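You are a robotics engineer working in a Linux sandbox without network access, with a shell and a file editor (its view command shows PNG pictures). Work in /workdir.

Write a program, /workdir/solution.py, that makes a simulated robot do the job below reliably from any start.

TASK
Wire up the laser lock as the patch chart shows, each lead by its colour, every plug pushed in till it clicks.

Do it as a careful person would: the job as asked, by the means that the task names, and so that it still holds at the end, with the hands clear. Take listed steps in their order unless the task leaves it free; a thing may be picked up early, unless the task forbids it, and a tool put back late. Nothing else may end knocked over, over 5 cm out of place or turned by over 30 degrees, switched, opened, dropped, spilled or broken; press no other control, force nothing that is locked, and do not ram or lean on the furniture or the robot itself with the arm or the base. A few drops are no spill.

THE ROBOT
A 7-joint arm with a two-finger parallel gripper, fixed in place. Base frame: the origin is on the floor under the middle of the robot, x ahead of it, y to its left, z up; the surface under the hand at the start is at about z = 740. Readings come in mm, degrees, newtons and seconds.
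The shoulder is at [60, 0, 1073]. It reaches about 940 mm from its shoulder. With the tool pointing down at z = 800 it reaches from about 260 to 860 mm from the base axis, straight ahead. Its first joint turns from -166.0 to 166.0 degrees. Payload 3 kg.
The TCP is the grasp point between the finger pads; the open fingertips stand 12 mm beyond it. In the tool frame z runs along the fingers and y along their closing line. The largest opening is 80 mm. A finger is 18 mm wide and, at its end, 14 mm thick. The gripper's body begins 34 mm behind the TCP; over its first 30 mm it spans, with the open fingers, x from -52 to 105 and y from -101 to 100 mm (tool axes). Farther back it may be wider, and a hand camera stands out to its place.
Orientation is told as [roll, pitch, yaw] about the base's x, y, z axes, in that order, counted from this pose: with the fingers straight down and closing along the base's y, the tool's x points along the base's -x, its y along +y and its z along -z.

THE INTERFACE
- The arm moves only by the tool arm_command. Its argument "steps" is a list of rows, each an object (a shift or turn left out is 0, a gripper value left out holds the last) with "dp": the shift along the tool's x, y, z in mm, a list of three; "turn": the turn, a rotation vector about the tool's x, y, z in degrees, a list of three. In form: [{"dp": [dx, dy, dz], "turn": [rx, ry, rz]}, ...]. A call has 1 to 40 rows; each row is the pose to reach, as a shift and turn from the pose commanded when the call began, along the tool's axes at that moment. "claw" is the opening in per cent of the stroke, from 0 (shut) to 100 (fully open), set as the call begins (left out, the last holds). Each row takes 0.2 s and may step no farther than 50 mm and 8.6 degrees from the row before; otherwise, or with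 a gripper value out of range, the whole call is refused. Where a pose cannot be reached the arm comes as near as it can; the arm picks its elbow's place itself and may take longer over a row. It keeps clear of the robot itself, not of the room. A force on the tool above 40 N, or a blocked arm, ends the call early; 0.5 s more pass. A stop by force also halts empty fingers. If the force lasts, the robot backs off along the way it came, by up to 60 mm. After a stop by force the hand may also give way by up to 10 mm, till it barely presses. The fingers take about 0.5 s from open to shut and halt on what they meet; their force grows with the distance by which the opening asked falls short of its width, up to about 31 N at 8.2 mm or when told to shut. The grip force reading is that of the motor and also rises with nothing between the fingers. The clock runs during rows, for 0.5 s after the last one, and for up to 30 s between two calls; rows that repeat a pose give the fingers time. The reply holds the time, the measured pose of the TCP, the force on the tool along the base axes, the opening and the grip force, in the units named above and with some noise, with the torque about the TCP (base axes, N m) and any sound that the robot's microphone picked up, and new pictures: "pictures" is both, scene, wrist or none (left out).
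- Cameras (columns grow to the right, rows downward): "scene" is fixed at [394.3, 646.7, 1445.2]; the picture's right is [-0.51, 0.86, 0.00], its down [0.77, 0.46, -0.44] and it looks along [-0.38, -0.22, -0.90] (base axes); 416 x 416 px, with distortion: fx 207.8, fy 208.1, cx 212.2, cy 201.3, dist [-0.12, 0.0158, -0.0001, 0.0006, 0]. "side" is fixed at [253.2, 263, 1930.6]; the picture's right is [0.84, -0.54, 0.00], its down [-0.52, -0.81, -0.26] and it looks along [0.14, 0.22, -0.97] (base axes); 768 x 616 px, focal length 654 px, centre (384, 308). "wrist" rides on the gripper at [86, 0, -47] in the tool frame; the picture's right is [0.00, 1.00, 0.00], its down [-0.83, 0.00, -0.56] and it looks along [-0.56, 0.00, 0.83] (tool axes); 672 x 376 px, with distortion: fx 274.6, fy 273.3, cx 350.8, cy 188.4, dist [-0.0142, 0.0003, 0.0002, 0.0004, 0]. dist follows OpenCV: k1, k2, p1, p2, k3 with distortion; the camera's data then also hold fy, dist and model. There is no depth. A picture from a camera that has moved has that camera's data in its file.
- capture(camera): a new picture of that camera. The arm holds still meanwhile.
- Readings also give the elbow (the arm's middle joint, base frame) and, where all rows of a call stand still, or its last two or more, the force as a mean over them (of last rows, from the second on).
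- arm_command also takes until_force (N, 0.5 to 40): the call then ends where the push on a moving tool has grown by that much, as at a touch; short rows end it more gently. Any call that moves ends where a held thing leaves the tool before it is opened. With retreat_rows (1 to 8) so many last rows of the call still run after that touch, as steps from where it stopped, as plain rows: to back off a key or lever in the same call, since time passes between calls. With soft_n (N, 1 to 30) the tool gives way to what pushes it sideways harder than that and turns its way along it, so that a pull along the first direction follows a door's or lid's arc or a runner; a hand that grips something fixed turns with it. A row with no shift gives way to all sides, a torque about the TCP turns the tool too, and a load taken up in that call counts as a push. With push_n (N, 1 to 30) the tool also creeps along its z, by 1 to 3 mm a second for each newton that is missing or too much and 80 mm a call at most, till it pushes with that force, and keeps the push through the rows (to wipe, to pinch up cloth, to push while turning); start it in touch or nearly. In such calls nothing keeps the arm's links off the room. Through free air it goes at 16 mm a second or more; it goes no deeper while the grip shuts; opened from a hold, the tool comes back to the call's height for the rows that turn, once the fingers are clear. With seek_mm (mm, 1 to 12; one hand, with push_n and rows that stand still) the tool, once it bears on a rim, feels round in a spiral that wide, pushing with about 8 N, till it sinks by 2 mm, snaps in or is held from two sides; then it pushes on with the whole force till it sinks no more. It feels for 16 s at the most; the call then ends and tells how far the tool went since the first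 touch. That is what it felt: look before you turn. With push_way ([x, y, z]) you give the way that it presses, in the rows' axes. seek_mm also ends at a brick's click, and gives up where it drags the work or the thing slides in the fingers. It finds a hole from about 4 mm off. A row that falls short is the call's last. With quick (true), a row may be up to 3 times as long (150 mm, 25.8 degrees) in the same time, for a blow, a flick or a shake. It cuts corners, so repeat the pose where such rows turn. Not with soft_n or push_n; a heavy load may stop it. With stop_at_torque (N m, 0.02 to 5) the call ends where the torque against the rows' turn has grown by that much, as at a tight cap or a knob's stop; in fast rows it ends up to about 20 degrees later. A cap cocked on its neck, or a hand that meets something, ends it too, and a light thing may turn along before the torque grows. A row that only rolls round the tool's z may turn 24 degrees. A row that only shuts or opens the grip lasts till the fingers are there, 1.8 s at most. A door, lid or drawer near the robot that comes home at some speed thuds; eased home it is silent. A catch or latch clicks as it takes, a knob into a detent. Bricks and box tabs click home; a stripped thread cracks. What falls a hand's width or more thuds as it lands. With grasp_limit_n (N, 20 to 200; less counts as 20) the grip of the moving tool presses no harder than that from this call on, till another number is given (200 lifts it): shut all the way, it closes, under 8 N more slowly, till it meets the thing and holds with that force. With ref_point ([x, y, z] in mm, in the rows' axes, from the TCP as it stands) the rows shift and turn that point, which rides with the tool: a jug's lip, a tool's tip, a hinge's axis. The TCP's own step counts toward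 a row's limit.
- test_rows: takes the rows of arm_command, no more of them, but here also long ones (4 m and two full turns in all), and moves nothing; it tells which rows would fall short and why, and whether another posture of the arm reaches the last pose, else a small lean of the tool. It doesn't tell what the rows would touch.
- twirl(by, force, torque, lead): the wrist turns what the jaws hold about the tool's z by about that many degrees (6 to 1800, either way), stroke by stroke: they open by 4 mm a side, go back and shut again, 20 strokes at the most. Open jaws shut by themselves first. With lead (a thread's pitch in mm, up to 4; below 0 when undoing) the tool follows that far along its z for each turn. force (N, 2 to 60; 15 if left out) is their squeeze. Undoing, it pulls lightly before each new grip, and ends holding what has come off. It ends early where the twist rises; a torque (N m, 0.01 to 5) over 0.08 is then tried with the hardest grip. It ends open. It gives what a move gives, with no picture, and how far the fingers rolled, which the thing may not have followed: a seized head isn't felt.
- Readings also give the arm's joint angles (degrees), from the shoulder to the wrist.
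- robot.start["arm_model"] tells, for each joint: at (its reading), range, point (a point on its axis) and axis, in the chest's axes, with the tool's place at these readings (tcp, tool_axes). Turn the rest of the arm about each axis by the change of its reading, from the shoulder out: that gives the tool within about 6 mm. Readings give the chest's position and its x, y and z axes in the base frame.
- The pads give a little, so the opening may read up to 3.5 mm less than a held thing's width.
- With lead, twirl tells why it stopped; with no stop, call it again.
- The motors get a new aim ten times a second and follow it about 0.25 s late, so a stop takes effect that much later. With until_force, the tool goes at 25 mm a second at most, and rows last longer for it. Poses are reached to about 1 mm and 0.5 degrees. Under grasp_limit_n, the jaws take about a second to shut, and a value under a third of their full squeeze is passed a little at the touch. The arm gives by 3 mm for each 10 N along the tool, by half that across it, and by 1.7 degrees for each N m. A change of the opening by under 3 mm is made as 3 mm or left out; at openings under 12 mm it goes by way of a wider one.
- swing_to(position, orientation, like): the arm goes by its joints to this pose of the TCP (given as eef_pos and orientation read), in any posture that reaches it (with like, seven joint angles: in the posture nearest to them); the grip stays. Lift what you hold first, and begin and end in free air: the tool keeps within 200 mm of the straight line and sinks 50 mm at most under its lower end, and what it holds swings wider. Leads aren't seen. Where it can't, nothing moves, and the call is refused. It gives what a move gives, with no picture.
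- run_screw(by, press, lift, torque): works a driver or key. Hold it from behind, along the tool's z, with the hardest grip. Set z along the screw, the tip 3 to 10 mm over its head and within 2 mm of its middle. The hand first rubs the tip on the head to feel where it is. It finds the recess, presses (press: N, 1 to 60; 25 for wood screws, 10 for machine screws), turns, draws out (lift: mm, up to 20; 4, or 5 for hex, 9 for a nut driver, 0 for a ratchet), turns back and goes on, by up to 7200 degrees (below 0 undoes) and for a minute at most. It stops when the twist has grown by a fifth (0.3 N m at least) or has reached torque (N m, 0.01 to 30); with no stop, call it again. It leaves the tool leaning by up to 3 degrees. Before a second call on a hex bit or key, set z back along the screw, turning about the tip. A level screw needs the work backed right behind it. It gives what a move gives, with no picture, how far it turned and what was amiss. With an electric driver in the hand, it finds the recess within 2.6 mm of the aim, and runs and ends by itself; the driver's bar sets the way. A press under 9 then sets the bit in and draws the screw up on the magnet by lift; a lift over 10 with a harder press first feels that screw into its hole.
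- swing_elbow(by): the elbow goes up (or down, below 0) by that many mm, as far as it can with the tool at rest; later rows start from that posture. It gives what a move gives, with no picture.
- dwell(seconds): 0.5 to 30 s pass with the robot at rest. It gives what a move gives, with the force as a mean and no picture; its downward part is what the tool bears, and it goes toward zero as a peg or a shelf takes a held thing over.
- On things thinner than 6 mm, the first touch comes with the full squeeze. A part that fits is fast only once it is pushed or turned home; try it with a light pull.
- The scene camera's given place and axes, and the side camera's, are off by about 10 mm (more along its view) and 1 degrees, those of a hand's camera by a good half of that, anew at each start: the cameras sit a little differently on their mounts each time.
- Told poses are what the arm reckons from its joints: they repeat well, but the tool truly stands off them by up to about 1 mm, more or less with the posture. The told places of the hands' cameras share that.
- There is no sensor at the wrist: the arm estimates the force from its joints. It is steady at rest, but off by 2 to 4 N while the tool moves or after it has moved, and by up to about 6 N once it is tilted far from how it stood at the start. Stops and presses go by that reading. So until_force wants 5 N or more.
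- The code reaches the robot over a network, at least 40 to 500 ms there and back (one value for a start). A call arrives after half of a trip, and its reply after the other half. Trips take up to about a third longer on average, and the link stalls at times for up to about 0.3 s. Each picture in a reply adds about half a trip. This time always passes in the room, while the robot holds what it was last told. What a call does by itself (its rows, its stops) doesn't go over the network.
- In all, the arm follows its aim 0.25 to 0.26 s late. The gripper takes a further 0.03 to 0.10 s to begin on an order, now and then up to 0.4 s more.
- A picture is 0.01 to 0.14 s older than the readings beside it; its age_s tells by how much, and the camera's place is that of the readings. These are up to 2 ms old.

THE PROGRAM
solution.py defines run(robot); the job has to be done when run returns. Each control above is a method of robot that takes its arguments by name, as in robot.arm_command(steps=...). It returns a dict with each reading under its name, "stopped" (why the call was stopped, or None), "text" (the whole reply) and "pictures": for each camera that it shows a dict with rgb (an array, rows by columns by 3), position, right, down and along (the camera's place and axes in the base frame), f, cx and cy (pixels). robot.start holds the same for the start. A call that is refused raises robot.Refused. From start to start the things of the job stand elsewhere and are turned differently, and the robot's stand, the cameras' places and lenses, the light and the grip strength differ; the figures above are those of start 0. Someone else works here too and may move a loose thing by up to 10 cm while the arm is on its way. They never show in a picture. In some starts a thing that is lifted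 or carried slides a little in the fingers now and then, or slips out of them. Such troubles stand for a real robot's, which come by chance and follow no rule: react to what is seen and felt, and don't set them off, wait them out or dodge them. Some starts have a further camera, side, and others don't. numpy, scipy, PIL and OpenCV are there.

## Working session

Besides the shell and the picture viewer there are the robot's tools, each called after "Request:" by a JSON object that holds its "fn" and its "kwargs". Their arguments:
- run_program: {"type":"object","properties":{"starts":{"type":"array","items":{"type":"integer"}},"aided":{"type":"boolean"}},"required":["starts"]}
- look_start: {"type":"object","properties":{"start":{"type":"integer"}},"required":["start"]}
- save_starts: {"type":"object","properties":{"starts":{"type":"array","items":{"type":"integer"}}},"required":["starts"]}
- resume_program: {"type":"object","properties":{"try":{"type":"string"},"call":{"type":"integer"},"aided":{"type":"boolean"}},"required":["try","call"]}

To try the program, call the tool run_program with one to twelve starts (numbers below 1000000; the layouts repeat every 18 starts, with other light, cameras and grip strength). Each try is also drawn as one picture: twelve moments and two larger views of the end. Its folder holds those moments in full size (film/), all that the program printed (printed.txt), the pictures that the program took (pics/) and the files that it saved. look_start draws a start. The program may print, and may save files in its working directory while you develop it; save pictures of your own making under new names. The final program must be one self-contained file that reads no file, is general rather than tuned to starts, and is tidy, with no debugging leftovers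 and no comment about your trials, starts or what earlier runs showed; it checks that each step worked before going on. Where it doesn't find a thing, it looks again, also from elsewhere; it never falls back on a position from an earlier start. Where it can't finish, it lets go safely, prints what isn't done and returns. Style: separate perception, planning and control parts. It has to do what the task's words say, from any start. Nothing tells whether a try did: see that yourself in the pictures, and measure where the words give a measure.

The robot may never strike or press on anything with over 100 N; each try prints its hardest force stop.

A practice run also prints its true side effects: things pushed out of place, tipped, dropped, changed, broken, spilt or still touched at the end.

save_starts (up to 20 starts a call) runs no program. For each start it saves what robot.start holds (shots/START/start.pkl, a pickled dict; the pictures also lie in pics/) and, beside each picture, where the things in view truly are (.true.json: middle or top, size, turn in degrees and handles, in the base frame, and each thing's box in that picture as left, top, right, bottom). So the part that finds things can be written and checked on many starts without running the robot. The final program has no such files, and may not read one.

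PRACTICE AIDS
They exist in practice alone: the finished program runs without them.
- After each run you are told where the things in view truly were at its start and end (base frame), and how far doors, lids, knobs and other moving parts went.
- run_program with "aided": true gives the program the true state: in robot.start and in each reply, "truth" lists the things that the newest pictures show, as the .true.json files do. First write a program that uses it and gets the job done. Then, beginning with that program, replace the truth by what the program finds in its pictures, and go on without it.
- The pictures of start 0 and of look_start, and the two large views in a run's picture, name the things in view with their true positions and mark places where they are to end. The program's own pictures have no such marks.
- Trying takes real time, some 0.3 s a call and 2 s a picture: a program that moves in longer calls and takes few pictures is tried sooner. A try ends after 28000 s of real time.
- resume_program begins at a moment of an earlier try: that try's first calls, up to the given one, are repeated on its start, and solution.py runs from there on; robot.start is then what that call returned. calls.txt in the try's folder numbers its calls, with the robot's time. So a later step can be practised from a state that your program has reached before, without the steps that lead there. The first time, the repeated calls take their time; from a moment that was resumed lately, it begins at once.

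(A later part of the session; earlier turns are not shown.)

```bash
    # ---- moves that make a lead easier to take

    def turn_about(self, plug):
        """For a plug that can only be taken backward: lay its lead out so that its other plug is easy to take."""
        grasp = self.grasp(plug, backward=True)
        if grasp is None or self._setbacks("grasp", plug) > 1 or self._setbacks("turn", plug, np.inf) > 2:
            return None
        places = [np.array([u, -lane, PLUG_R]) for u in range(-60, 500, 70) for lane in (155, 175, 195)]
        costs = [self._crowding(spot, plug.colour) + self._crowding(spot + [330, 0, 0], plug.colour) / 3 for spot in places]
        for index in np.argsort(costs)[:12]:
            far = Plug(plug.colour, places[index], 180.0, 0.0, 1.0)
            end, next_grasp = grip_pose(far.at + [300, 0, 4], 180), grip_pose(far.at, 190)
            path = self._lifting(grasp, 100) + self._laying(far.at - [30, 0, 0], end, 180) + [shifted(end, 15 * UP)]
            posture, strain = self._feasible(grasp, path + [end])
            if posture is not None and self._feasible(next_grasp, self._lifting(next_grasp))[0] is not None:
                return Carry(plug, None, grasp, path, posture, 3 + costs[index] + strain + 5 * self._covered(plug.at), far)
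        return None

    def _hooks(self, plug):
        """Ways to set a fingertip down between the panel and a plug, cheapest first: cost, opening and pose."""
        balls = self._obstacles(plug, self.filled)
        along = heading(plug.yaw)
        across = heading(near_angle(2 * (plug.yaw + 90), 180) / 2)      # square to the plug, toward the panel
        ways = sorted((abs(turn) / 60 + (opening > 0) * 0.5 + (tilt - 20) / 20 + cost, turn, tilt, opening, edge, front, gap)
                      for turn in (0, -10, 10, -20, 20, -35, 35, -50, 50, -70, 70, -90, 90) for tilt in (20, 26, 30)
                      for opening, edge in ((0, (-14, 14)), (78, (39, 53)), (78, (-53, -39)))
                      for cost, front, gap in ((0, -17, 6), (0.4, -17, 4), (1, -17, 2), (1, 0, 9), (2, 10, 9)))
        for cost, turn, tilt, opening, edge, front, gap in ways:
            pose = np.array([0, 0, 0, bearing(across) + turn, tilt, 0])
            tip = np.array([[x, y, 12] for x in (-9, 9) for y in edge]) @ hand_axes(pose).T
            pose[:3] = plug.at + (front - (tip @ along).max()) * along + (gap - (tip @ across).min()) * across
            pose[2] = fingertip_drop(tilt) + 3
            if (pose[3] > self.kinematics.azimuth(pose) - 100 and room_to_boxes(pose[None, :3], hand_axes([pose]), opening) > 0
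                    and all(room_to_balls(shifted(pose, rise * UP), opening, balls) > 0 for rise in (0, 15, 30))):
                yield cost, opening, pose

    def _strokes(self, plug):
        """Shifts that bring a plug into the open, cheapest first, with their costs."""
        others = np.array([other.at for other in self.plugs if other.colour != plug.colour]).reshape(-1, 3)
        strokes = []
        for lane, slant in product((135, 160, 185, 205), (-0.3, 0, 0.3)):
            shift = (lane + plug.at[1]) * np.array([slant, -1, 0])
            swept = plug.at - 20 * heading(plug.yaw) + np.linspace(0.1, 1, 12)[:, None] * shift
            if shift[1] < -30 and -200 < plug.at[0] + shift[0] < 880 and not self._covered(swept, 25):
                hit = np.exp(-np.sum(((others[:, None] - swept)[..., :2] / [45, 20]) ** 2, axis=2)).max(axis=1).sum()
                ploughed = np.mean(self._to_other_cords(swept, plug.colour) < 8)
                strokes.append((2 * hit + 4 * ploughed + self._crowding(plug.at + shift, plug.colour) + abs(slant)
                                + abs(lane - 175) / 50, shift))
        checked = []
        for cost, shift in sorted(strokes, key=lambda stroke: stroke[0])[:5]:
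            spot = plug.at + shift
            grasp = grip_pose(spot, self.kinematics.wrist_yaw(bearing(heading(plug.yaw) - [0, 0.5, 0]), spot))
            checked.append((cost + min(4, self._feasible(grasp, self._lifting(grasp))[1]), shift))
        return sorted(checked, key=lambda stroke: stroke[0])

    def rake(self, plug):
        """The best stroke that draws a plug away from the panel into the open, or None."""
        if abs(heading(plug.yaw)[0]) < 0.45 or self._setbacks("rake", plug) > 2 or self._setbacks("rake", plug, np.inf) > 5:
            return None
        strokes = self._strokes(plug)[:2]
        for cost, opening, start in islice(self._hooks(plug), 30 if strokes else 0):
            level = np.r_[start[:2], fingertip_drop(15) + 3, start[3], 15, 0]
            for stroke_cost, shift in strokes:
                stroke = [shifted(level, shift * min(1, 45 / -shift[1])), shifted(level, shift)]
                poses = spread([start, *stroke], 10)
                posture, ease = self.kinematics.best_posture([*hover_poses(start), start, *stroke, at_height(stroke[1], 100)])
                if ease > MIN_EASE and room_to_boxes(poses[:, :3], hand_axes(poses), opening) > -0.5:
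                    return Rake(plug, opening, start, stroke, posture, cost + stroke_cost + 2 * self._setbacks("rake", plug))
        return None

    # ---- the order of the leads

    def _takeable(self, colour):
        """The plugs of a loose lead that the hand can take and lift, with their grasps."""
        grasps = [(plug, self.grasp(plug)) for plug in self.plugs if plug.colour == colour and self._setbacks("grasp", plug) < 2]
        return [(plug, grasp) for plug, grasp in grasps
                if grasp is not None and self._feasible(grasp, self._lifting(grasp))[0] is not None]

    def _helpers(self, colour):
        moves = [way(plug) for plug in self.plugs if plug.colour == colour for way in (self.rake, self.turn_about)]
        return sorted((move for move in moves if move is not None), key=lambda move: move.cost)

    def next_move(self):
        """The next move with the loose leads: a Carry, a Rake or None.

        The leads are taken from the table's edge inward, which clears the ground for the far plugs,
        except that none may be shut in under the loop of an earlier one.
        """
        loose = [colour for colour in COLOURS if not self.filled_of(colour) and any(p.colour == colour for p in self.plugs)]
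        takeable, helpers = {colour: self._takeable(colour) for colour in loose}, lru_cache(self._helpers)

        def shut_in(colour, by):
            filled = self.filled | set(PAIRS[by])
            ends = [plug for plug, _ in takeable[colour] if not self._covered(plug.at) and self.grasp(plug, filled) is not None]
            return all(under_loop(plug.at, by) for plug in ends) and all(
                under_loop(move.plug.at - 20 * heading(move.plug.yaw), by) for move in helpers(colour)
                if move.cost < helpers(colour)[0].cost + 2) and bool(takeable[colour] or helpers(colour))

        def inwardness(colour):
            return np.mean([plug.at[1] + 230 for plug in self.plugs if plug.colour == colour]) / 20

        victims = {by: [colour for colour in loose if colour != by and shut_in(colour, by)] for by in loose}
        order = sorted((inwardness(colour) + 15 * len(victims[colour]), colour) for colour in loose)
        best, least = None, np.inf
        for rank, colour in order:
            if rank + 1 > least:
                break
            carries = [self.first_carry(plug, grasp) for plug, grasp in takeable[colour]]
            options = [(carry.cost + 2 * self._setbacks("grasp", carry.plug) + 3 * (1 - carry.plug.quality)
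                        + 8 * self._covered(carry.plug.at), carry) for carry in carries if carry is not None]
            if min([cost for cost, _ in options] + [np.inf]) > 8:
                options += [(3 + move.cost, move) for move in helpers(colour)[:1]]
            for cost, move in options:
                if rank + cost < least:
                    best, least = move, rank + cost
        if isinstance(best, Carry) and best.socket is not None:
            rescues = [move for colour in victims[best.plug.colour] for move in helpers(colour)[:1]]
            return min(rescues, key=lambda move: move.cost, default=best)
        return best


EOF
python3 - <<'EOF'
h=open('src/00_head.py').read()
h=h.replace("from itertools import islice\n","from itertools import islice, product\n").replace("from scipy.optimize import least_squares, minimize\n","from scipy.optimize import least_squares\nfrom scipy.spatial import KDTree\n")
h=h.replace("LEAD_SPAN = 330                                 # from a socket to the far plug of a drawn-out lead\n","")
open('src/00_head.py','w').write(h)
a=open('src/50_arm.py').read()
i=a.index('    """Moves the hand through'); j=a.index('    @property\n    def joints')
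a=a[:i]+'''    """Moves the hand through poses given in a frame."""

    SAFE_H = 250

    def __init__(self, robot):
        self.robot, self.reply, self.opening = robot, robot.start, 80.0
        self.frame = self.kinematics = self.pose = None
        self.pops = 0                           # how often a plug was heard coming out of a socket
        self.use_frame(Frame())

    def use_frame(self, frame):
        self.frame, self.kinematics = frame, Kinematics(self.robot.start, frame)
        self.pose = self._measured(90)
        self.pose[3] = self.kinematics.wrist_yaw(self.pose[3], self.pose)

    def _measured(self, yaw):
        axes = Rotation.from_euler("xyz", self.reply["orientation"], degrees=True).as_matrix() @ FINGERS_DOWN
        return hand_pose(self.frame.local(self.reply["eef_pos"]), self.frame.axes.T @ axes, yaw)

'''+a[j:]
i=a.index('    def _settle('); j=a.index('    def move(')
a=a[:i]+'''    def _settle(self, reply, goal, slack=5.0):
        """Note where a call has left the hand; tell whether that is its goal."""
        self.reply = reply
        self.pose = self._measured((goal[3] + self.pose[3]) / 2 if reply["stopped"] else goal[3])
        self.pops += str(reply.get("heard")).count("pop")
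        miss = self.pose - goal
        return not reply["stopped"] and np.linalg.norm(miss[:3]) < slack and np.abs(miss[3:]).max() < 0.6 * slack

'''+a[j:]
a=a.replace("rest=0, opening=None, **options):","rest=0, opening=None, slack=5.0, **options):").replace("**options), part[-1]):","**options), part[-1], slack):")
a=a.replace('''    def heard(self, sound):''','''    @property
    def holding(self):
        """Whether the fingers are shut on something as thick as a plug."""
        return self.opening == 0 and 9 < self.width < 13.6

    def heard(self, sound):''')
open('src/50_arm.py','w').write(a)
c=open('src/10_camera.py').read()
c=c.replace('''    def view(self, picture):
        return View(picture, self.frame, self.mount)
''','''    def view(self, picture):
        return View(picture, self.frame, self.mount)

    def open_sockets(self, picture):
        """The sockets whose holes a picture shows."""
        _, which, pixels = self._sight(picture)
        return set(which[np.linalg.norm(self.view(picture).project(self.sockets[which]) - pixels, axis=1) < 4].tolist())
''').replace("            return picture, np.zeros(0, int), pixels\n","            return picture, np.zeros(0, int), np.zeros((0, 2))\n")
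open('src/10_camera.py','w').write(c)
EOF
cat > src/60_job.py <<'EOF'
# ======================================================================================
# Control: the job
# ======================================================================================

class Job:
    """Looks, plans and acts, one plug at a time, till every socket is filled."""

    ROUNDS = 70

    def __init__(self, robot):
        self.robot, self.arm = robot, Arm(robot)
        self.calibration = self.planner = None
        self.overviews = []                     # the table views of the last survey
        self.far_plugs = {}                     # where the loose plug of a half-plugged lead should lie
        self.unsure = set()                     # filled sockets whose plugs may have been tugged

    # ---- finding the boxes

    def find_bench(self):
        """Find the boxes roughly from afar, then measure the sockets with the hand camera."""
        table_z = self.robot.start["chest position"][2] - SHOULDER_H
        fixed = [name for name in self.robot.start["pictures"] if name != "wrist"]
        pictures = [self.robot.start["pictures"][name] for name in fixed]
        for azimuth, margin in ((None, 0.1), (45, 0.08), (0, 0.06), (90, 0.04), (-45, 0.02), (135, 0), (-90, 0)):
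            if azimuth is not None:
                self.arm.use_frame(Frame())
                pose = np.array([*(self.arm.kinematics.shoulder + 430 * heading(azimuth) + 150 * UP), azimuth, -5, 0])
                self.arm.swing(pose, self.arm.kinematics.best_posture([pose, pose])[0])
                pictures = [self.arm.picture()] + [self.robot.capture(camera=name)["pictures"][name] for name in fixed]
            guesses = guess_benches([View(picture, Frame()) for picture in pictures], table_z)
            sure = guesses and guesses[0][0] > max([0.3] + [score + margin for score, _ in guesses[1:]])
            if sure and self.calibrate(guesses[0][1]):
                self.planner = Planner(self.arm.kinematics, self.calibration.sockets)
                return
        raise Trouble("the sockets were not found")

    def pictures_from(self, poses):
        """Pictures from those of these poses that the arm can take."""
        for pose in poses:
            try:
                self.arm.travel(np.array(pose, float))
            except Trouble:
                continue
            yield self.arm.picture()

    def calibrate(self, frame):
        self.arm.use_frame(frame)
        pictures = list(self.pictures_from([u, -130, 180, 90, 0, 0] for u in (170, 500)))
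        frame = match_socket_row([View(picture, frame) for picture in pictures], frame)
        if frame is None:
            return False
        self.calibration = Calibration(frame)
        self.calibration.add(pictures)
        self.arm.use_frame(self.calibration.frame)
        for picture in self.pictures_from(socket_view_poses()):
            self.calibration.add([picture])
        sound = self.calibration.finish()
        self.arm.use_frame(self.calibration.frame)
        return sound

    # ---- looking at the leads

    def table_view(self, picture):
        return TableView(self.calibration.view(picture), self.arm.pose, self.arm.width,
                         self.calibration.sockets[sorted(self.planner.filled)])

    def loose_colours(self):
        return [colour for colour in COLOURS if len(self.planner.filled_of(colour)) < 2]

    def survey(self, spots, height=290):
        """Look down on these spots of the table and note the plugs and cords there."""
        if self.arm.opening < 70:
            self.arm.move(self.arm.pose, opening=80)
        poses = [overhead_pose(self.arm.kinematics, np.array([*spot, 0.0]), height) for spot in spots]
        views = [self.table_view(picture) for picture in self.pictures_from(pose for pose in poses if pose is not None)]
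        self.overviews = views
        self.planner.plugs = distinct([plug for view in views for colour in self.loose_colours()
                                       for plug in find_plugs(view, colour)])
        self.planner.cords = {colour: KDTree(np.vstack([view.cord(colour) for view in views] + [np.zeros((0, 2))]))
                              for colour in COLOURS}

    def survey_table(self, again):
        """Look over the whole table; when looking again, from other places."""
        places = (-20, 340, 700) if not again else np.array([-90, 170, 440, 720]) + (again * 37) % 90
        places = sorted(places, reverse=bool(self.arm.pose[0] > 340))
        self.survey([(u, -105 - 25 * (again % 3)) for u in places])

    def find_again(self, plug):
        """From over a plug, find it and its neighbours anew; gives that view and the plug."""
        view = self.table_view(self.arm.picture())
        near = distinct([found for colour in self.loose_colours() for found in find_plugs(view, colour)])
        seen = [found for found in near if found.colour == plug.colour and np.linalg.norm(found.at - plug.at) < 25
                and abs(near_angle(found.yaw - plug.yaw, 0)) < 35]
        if not seen:
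            raise Trouble(f"the {plug.colour} plug is not where it was")
        self.planner.plugs = near + [old for old in self.planner.plugs if all(
            new.colour != old.colour or np.linalg.norm(new.at - old.at) > 25 for new in near)]
        return view, seen[0]

    # ---- handling plugs

    def grasp_for(self, plug, carry):
        grasp = self.planner.grasp(plug, backward=carry.socket is None)
        if grasp is None:
            raise Trouble(f"no room for the hand at the {plug.colour} plug")
        grasp[3] = near_angle(grasp[3], self.arm.pose[3])
        return grasp

    def pick(self, carry):
        """Take a plug from the table; gives how much lower than usual it sits in the fingers."""
        arm = self.arm
        self.planner.note_setback("grasp", carry.plug)
        arm.travel(hover_poses(carry.grasp)[0], carry.posture)
        high, plug = self.find_again(carry.plug)
        grasp = self.grasp_for(plug, carry)
        arm.move(at_height(grasp, 130), opening=GRIP_OPENING)
        if not arm.move(hover_poses(grasp)[1], rest=1, pictures="wrist"):
            raise Trouble("the hand met something on its way down")
        low = self.table_view(arm.reply["pictures"]["wrist"])
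        unmoved = np.linalg.norm(plug.at - carry.plug.at) < 7
        over = sorted(self.overviews, key=lambda view: np.linalg.norm(view.view.eye - plug.at))[:int(unmoved)]
        plug = measure_plug([high, low] + over, plug)
        print("  measured", plug.colour, plug.at.round(1), round(plug.yaw), round(plug.pitch, 1), round(plug.quality, 2), unmoved)
        if plug.quality < 0.15:
            raise Trouble(f"the {plug.colour} plug has moved or is covered")
        if plug.at[2] < PLUG_R + 1.2 and abs(plug.pitch) < 4:
            plug = plug._replace(at=np.r_[plug.at[:2], PLUG_R], pitch=0.0)
        grasp = self.grasp_for(plug, carry)
        arm.move(shifted(grasp, 16 * UP), rest=1)
        if not arm.move(grasp, step=3, until_force=10) and arm.pose[2] > grasp[2] + 1.5:
            raise Trouble("the fingers came down on something")
        arm.grip(0)
        print("  gripped", arm.width, grasp[2].round(1), (arm.pose - grasp).round(1), arm.force.round(1))
        if not arm.holding:
            raise Trouble(f"the fingers did not close on the {plug.colour} plug alone")
        self.planner.setbacks.pop()
        return arm.pose[2] - grip_pose(plug.at, plug.yaw, plug.pitch)[2]

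    def carry_along(self, *corners, slack=30.0, **options):
        arrived = self.arm.move(*corners, slack=slack, **options)
        if not self.arm.holding:
            raise Trouble("the plug slipped out of the fingers")
        if not arrived:
            raise Trouble("the arm did not get through with the plug")

    def push_in(self, socket, rise):
        """Push the held plug into a socket till it clicks, trying a little higher and lower."""
        arm, planner = self.arm, self.planner
        for offset in (0, 2, -2, 4, -4):
            self.carry_along(planner.at_socket(socket, 16, rise + offset), rest=1, slack=4, pictures="wrist")
            arm.move(planner.at_socket(socket, 12, rise + offset), planner.at_socket(socket, -6, rise + offset),
                     step=2, until_force=24)
            print("  push", socket, offset, round(rise, 1), arm.reply.get("heard"), (arm.pose - planner.at_socket(socket, 0, rise))[:3].round(1), arm.force.round(1), arm.width)
            if arm.heard("snap"):
                return
            self.carry_along(planner.at_socket(socket, 16, rise + offset), step=8)
        raise Trouble(f"the plug did not click into {list(SOCKETS)[socket]}")

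    def put_down(self, carry):
        """Lay a plug that is still in the hand back on the table, so that it can be taken anew."""
        arm = self.arm
        if arm.pose[2] < 100 and arm.pose[1] > -70:
            arm.move(shifted(arm.pose, [0, -20, 0]), shifted(arm.pose, [0, -50, 70]), step=15)
        if carry.far_plug is None:
            arm.move(*carry.path[2::-1], step=25, slack=30)
        else:
            onward = np.sign(arm.pose[0] - carry.far_plug.at[0])
            spot = grip_pose(carry.far_plug.at + [300 * onward, 0, 25], 90 - 70 * onward)
            spot[1] = -185
            arm.move(at_height(spot, 150), spot, step=25, slack=30)
        arm.move(at_height(arm.pose, 17), step=4, until_force=8)

    def let_go(self):
        """Open the fingers a little and take the hand straight up."""
        arm = self.arm
        arm.grip(max(GRIP_OPENING + 2, arm.width + 6) if arm.width < 70 else 80)
        back = np.array([0, -12 if arm.pose[1] > -60 else 0, 0])
        if arm.pose[2] < 150:
            arm.move(shifted(arm.pose, 22 * UP + back / 2), at_height(shifted(arm.pose, back), 150))

    def deliver(self, carry, rise):
        """Carry the held plug along its path and push it home, or set it down if it has no socket."""
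        arm, colour = self.arm, carry.plug.colour
        try:
            if carry.far_plug is None:
                self.carry_along(*carry.path, step=25, ramp=2)
            else:
                self.carry_along(*carry.path[:2], step=22, ramp=6)
                self.carry_along(carry.path[2], step=30, ramp=6, rest=6)
                self.carry_along(*carry.path[3:], step=18, ramp=2)
            if carry.socket is None:
                arm.move(shifted(arm.pose, -15 * UP), step=4, until_force=8)
            else:
                self.push_in(carry.socket, rise)
                self.planner.filled.add(carry.socket)
                self.far_plugs[colour] = carry.far_plug
                print(f"{colour} plug clicked into {list(SOCKETS)[carry.socket]}", arm.reply["time_s"])
        except Trouble:
            if arm.holding:
                self.put_down(carry)
            raise
        self.let_go()

    def take_seated(self, socket, posture=None):
        """Shut the fingers on the plug in a socket; tell whether there is one."""
        arm, home = self.arm, self.planner.at_socket(socket, 0, -0.6)
        over = shifted(home, [0, -6, 30])
        if posture is not None or abs(arm.pose[0] - home[0]) > 100 or abs(arm.pose[3] - 90) > 10:
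            arm.travel(hover_poses(home)[0], posture)
        arm.move(at_height(over, 120), over, opening=GRIP_OPENING)
        if not arm.move(home, step=4, until_force=10):
            raise Trouble(f"the fingers came down on something at {list(SOCKETS)[socket]}")
        arm.grip(0)
        if not arm.holding:
            self.planner.filled.discard(socket)
        return arm.holding

    def press_home(self, socket):
        """Make sure by feel that a socket holds its plug, all the way in."""
        if self.take_seated(socket):
            self.arm.move(self.planner.at_socket(socket, -8, -0.6), step=2, until_force=20)
        print("  pressed", socket, self.arm.width, self.arm.reply.get("heard"), (self.arm.pose - self.planner.at_socket(socket))[:3].round(1))
        self.unsure.discard(socket)
        self.let_go()

    def lay_anew(self, colour):
        """Pull a half-plugged lead out again and lay it so that its loose plug lands somewhere better."""
        arm, planner = self.arm, self.planner
        socket, = planner.filled_of(colour)
        if self.far_plugs.get(colour) is not None:
            planner.note_setback("landing", self.far_plugs[colour])
        drawn = planner.at_socket(socket, 22, -0.6)
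        carry = planner.first_carry(Plug(colour, seated_plug(planner.sockets[socket]), 90.0, 0.0, 1.0), drawn)
        if carry is None:
            raise Trouble(f"no other way to lay the {colour} lead")
        if not self.take_seated(socket, carry.posture):
            raise Trouble(f"the {colour} plug was not in its socket")
        pops = arm.pops
        arm.move(drawn, step=2)
        arm.pops = pops
        print("  pulled", arm.reply.get("heard"), arm.width, arm.reply["stopped"])
        if arm.holding:
            planner.filled.discard(socket)
        else:
            arm.pops += 1
        self.deliver(carry, 0.0)

    def rake(self, rake):
        """Draw a plug away from the panel with a fingertip."""
        arm, planner = self.arm, self.planner
        planner.note_setback("rake", rake.plug)
        arm.travel(hover_poses(rake.start)[0], rake.posture)
        _, plug = self.find_again(rake.plug)
        rake = planner.rake(plug)
        if rake is None:
            raise Trouble(f"no room for a finger behind the {plug.colour} plug")
        arm.move(at_height(rake.start, 130), opening=rake.opening)
        arm.move(shifted(rake.start, 16 * UP), step=25, rest=1)
        arm.move(rake.start, step=3, until_force=8)
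        print("  rake", plug.colour, plug.at.round(), round(plug.yaw), rake.opening, rake.start.round(), rake.stroke[1][:2].round(), (arm.pose - rake.start)[:3].round(1))
        stuck = max(0.0, arm.pose[2] - rake.start[2])
        arm.move(*[shifted(pose, stuck * UP) for pose in rake.stroke], step=5, turn=2, until_force=12)
        arm.move(shifted(arm.pose, [0, 6, 0]), shifted(arm.pose, [0, 14, 25]), at_height(arm.pose, 150))

    # ---- the whole

    def finish_lead(self, colour):
        """Put the second plug of a lead in."""
        far = self.far_plugs.get(colour)
        for again in range(0 if far is None else -1, 2):
            if again < 0:
                self.survey([(far.at[0], -150)])
            else:
                self.survey_table(again)
            loose = [plug for plug in self.planner.plugs if plug.colour == colour]
            if loose:
                break
        print("  far plug", None if far is None else far.at[:2].round(), [(p.at[:2].round(), round(p.yaw), round(p.quality, 2)) for p in loose])
        carry = self.planner.second_carry(loose[0]) if loose else None
        if carry is None:
            self.lay_anew(colour)
        else:
            self.deliver(carry, self.pick(carry))

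    def start_lead(self, again):
        """Put the first plug of a loose lead in, or make room for that."""
        self.survey_table(again)
        move = self.planner.next_move()
        note("plan", (self.planner.plugs, move, set(self.planner.filled)))
        if move is None:
            raise Trouble("no plug can be taken")
        if isinstance(move, Rake):
            self.rake(move)
            return
        if move.socket is None:
            self.planner.note_setback("turn", move.plug)
        self.deliver(move, self.pick(move))

    def inspect(self):
        """Look along the panels, and feel at every socket that ought to be filled but shows its hole."""
        if self.arm.opening < 70:
            self.arm.move(self.arm.pose, opening=80)
        places = sorted((60, 240, 440, 620), reverse=bool(self.arm.pose[0] > 340))
        pictures = self.pictures_from([u, -110, 170, 90, 0, 0] for u in places)
        holes = set().union(*map(self.calibration.open_sockets, pictures))
        print("  holes", sorted(holes), "missed", sorted(set(range(16)) - holes - self.planner.filled))
        for socket in sorted(holes & self.planner.filled):
            self.press_home(socket)

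    def step(self, again):
        """Do the next thing that is needed; tell whether all is done."""
        filled = self.planner.filled
        half = [colour for colour in COLOURS if len(self.planner.filled_of(colour)) == 1]
        if self.arm.pops:
            print("a plug was heard coming out")
            self.arm.pops, self.unsure = 0, set(filled)
            self.inspect()
        elif half:
            self.finish_lead(half[again % len(half)])
        elif len(filled) < len(SOCKETS):
            self.start_lead(again)
        elif self.unsure:
            for socket in sorted(self.unsure):
                self.press_home(socket)
        else:
            self.inspect()
            return len(filled) == len(SOCKETS)
        return False

    def wire(self):
        failures = 0
        for _ in range(self.ROUNDS):
            try:
                if failures > 7 or self.step(failures):
                    break
                failures = 0
            except Trouble as trouble:
                print(f"trying again: {trouble}", self.arm.reply["time_s"])
                failures += 1
                self.let_go()


def run(robot):
    job = Job(robot)
    job.find_bench()
    c = job.calibration
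    note('cal', (c.frame.origin, c.frame.yaw, c.mount, c.sockets))
    print('cal', c.frame.origin.round(1), np.percentile(np.abs(c._errors(c.values)[:-13]), [50, 95]).round(2))
    job.wire()
    print("filled", len(job.planner.filled))
EOF
python3 - <<'EOF'
s=open('devtail.py').read()
s=s.replace("            _put(('call',s.n,name,kw,_slim(r))); return r","            _put(('call',s.n,name,kw,_slim(r)))\n            if r.get('time_s',0)>CAP: raise SystemError('cap')\n            return r").replace("TAIL=1","TAIL=1; CAP=1400").replace("    except Exception: print","    except SystemError: print('time cap')\n    except Exception: print")
open('devtail.py','w').write(s)
t=open('t13.py').read()
t=t.replace("P.cords={c:np.vstack([v.cord(c) for v in V]) for c in COLOURS}","P.cords={c:KDTree(np.vstack([v.cord(c) for v in V])) for c in COLOURS}").replace("next_lead","next_move").replace("P.cords.pop(m.plug.colour)","P.cords[m.plug.colour]=KDTree(np.zeros((0,2)))").replace("@{m.far_plug.at[0]:.0f}","@{m.far_plug.at[0]:.0f},{m.far_plug.at[1]:.0f}")
open('t13.py','w').write(t)
EOF
./build.sh && python3 t13.py
```

```text
112 16 26.6 blue>7@560,-190 c0.5; red>4@-81,-170 c0.5; purple>9@683,-190 c0.0; black>15@458,-210 c1.0; rake white[415, -140] o0; white>6@520,-190 c0.0; rake yellow[823, -73] o0; yellow>2@-161,-190 c0.0; rake orange[-140, -23] o0; orange>14@402,-190 c0.0; rake green[-57, 0] o78; green>5@-28,-190 c0.0
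116 16 20.8 purple>13@349,-170 c0.2; black>12@817,-190 c0.2; orange>11@790,-170 c0.2; rake white[255, -111] o0; blue>10@256,-223 c0.9; white>8@136,-190 c0.0; rake green[35, -88] o0; red>4@-41,-223 c0.9; green>5@-28,-190 c0.0; rake yellow[812, -15] o0; yellow>2@-134,-223 c1.6
120 16 27.9 blue>7@533,-223 c1.5; yellow>2@347,-190 c4.7; rake black[-90, -84] o0; black>12@790,-223 c0.4; rake purple[751, -75] o0; purple>9@684,-190 c0.0; rake white[817, -29] o0; white>8@136,-190 c0.0; rake green[-136, 7] o78; green>5@493,-170 c1.6; rake orange[-26, -25] o78; orange>14@402,-190 c0.0; red>4@-68,-190 c0.1
122 16 20.4 red>4@-52,-210 c1.7; black>12@816,-190 c0.0; rake orange[-94, -77] o0; orange>11@776,-190 c0.0; yellow>2@-134,-223 c1.3; rake purple[308, -67] o0; blue>10@256,-223 c0.4; purple>9@683,-190 c0.0; rake green[-116, 19] o0; green>5@-28,-190 c0.2; rake white[749, -8] o78; white>8@136,-190 c0.0
124 16 29.8 red>0@267,-170 c4.1; black>15@469,-223 c1.4; yellow>1@307,-170 c2.8; rake green[-120, -69] o0; green>5@480,-190 c1.2; rake white[320, -71] o0; blue>7@560,-190 c1.0; white>8@136,-190 c0.0; rake purple[804, -68] o0; purple>9@684,-190 c0.0; rake orange[-55, -40] o78; orange>14@402,-190 c0.0
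125 16 22.7 blue>7@52,-190 c1.2; purple>9@697,-170 c1.4; white>8@152,-210 c1.1; rake orange[23, -46] o0; red>4@-41,-223 c1.4; orange>11@777,-190 c0.1; rake yellow[727, -38] o0; black>15@442,-190 c0.0; yellow>2@-134,-223 c1.4; rake green[-86, 15] o0; green>5@-28,-190 c0.2
```

```bash
cd /workdir; ls; wc -l src/*.py; cat build.sh; cat devtail.py
```

```text
base.py
build.sh
cl.py
common.py
core.py
corr0.npy
data.py
devtail.py
frames.pkl
geo.py
kin.py
logs.py
mont.py
pics
pl.py
runs
shots
solution.py
src
start0
t1.py
t10.py
t11.py
t12.py
t13.py
t14.py
t15.py
t16.py
t17.py
t18.py
t19.py
t2.py
t3.py
t4.py
t5.py
t6.py
t7.py
t8.py
t9.py
top.py
v
vw.py
  126 src/00_head.py
  211 src/10_camera.py
  213 src/20_plugs.py
  158 src/30_kin.py
  324 src/40_plan.py
  113 src/50_arm.py
  350 src/60_job.py
 1495 total
#!/bin/bash
cd /workdir; cat src/*.py > core.py
if [ "$1" = final ]; then cp core.py solution.py; else cat core.py devtail.py > solution.py; fi
python3 -c "import solution"


# ---- development wrapper
import pickle as _pk, time as _tm, traceback as _tb
_LOG=[]
def _put(x):
    with open('log.pkl','ab') as f: _pk.dump(x,f)
def _plain(x):
    if isinstance(x,tuple) and hasattr(x,'_fields'): return {'_':type(x).__name__,**{k:_plain(v) for k,v in x._asdict().items()}}
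    if isinstance(x,(list,tuple)): return [_plain(v) for v in x]
    return x
def note(tag,val=None): _put(('note',tag,_plain(val)))
def _slim(r):
    r=dict(r); r['pictures']={c:{**p,'rgb':cv2.imencode('.png',p['rgb'],[cv2.IMWRITE_PNG_COMPRESSION,1])[1]} for c,p in (r.get('pictures') or {}).items()}; return r
class _Spy:
    def __init__(s,r): s._r=r; s.start=r.start; s.Refused=r.Refused; s.n=0; _put(('start',_slim(r.start)))
    def __getattr__(s,name):
        def f(**kw):
            s.n+=1
            try: r=getattr(s._r,name)(**kw)
            except s.Refused as e:
                _put(('refused',s.n,name,kw,str(e))); raise
            _put(('call',s.n,name,kw,_slim(r)))
            if r.get('time_s',0)>CAP: raise SystemError('cap')
            return r
        return f
_run=run
def run(robot):
    global print
    _p=print; t=_tm.time(); last=[]
    def print(*a,**k):
        s=' '.join(str(x) for x in a); _put(('print',s)); last.append(s)
    try: _run(_Spy(robot))
    except SystemError: print('time cap')
    except Exception: print(_tb.format_exc()[-500:])
    for s in last[-TAIL:]: _p(s)
    _p('wall',round(_tm.time()-t),'cpu',round(_tm.process_time()))
TAIL=1; CAP=1400
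```

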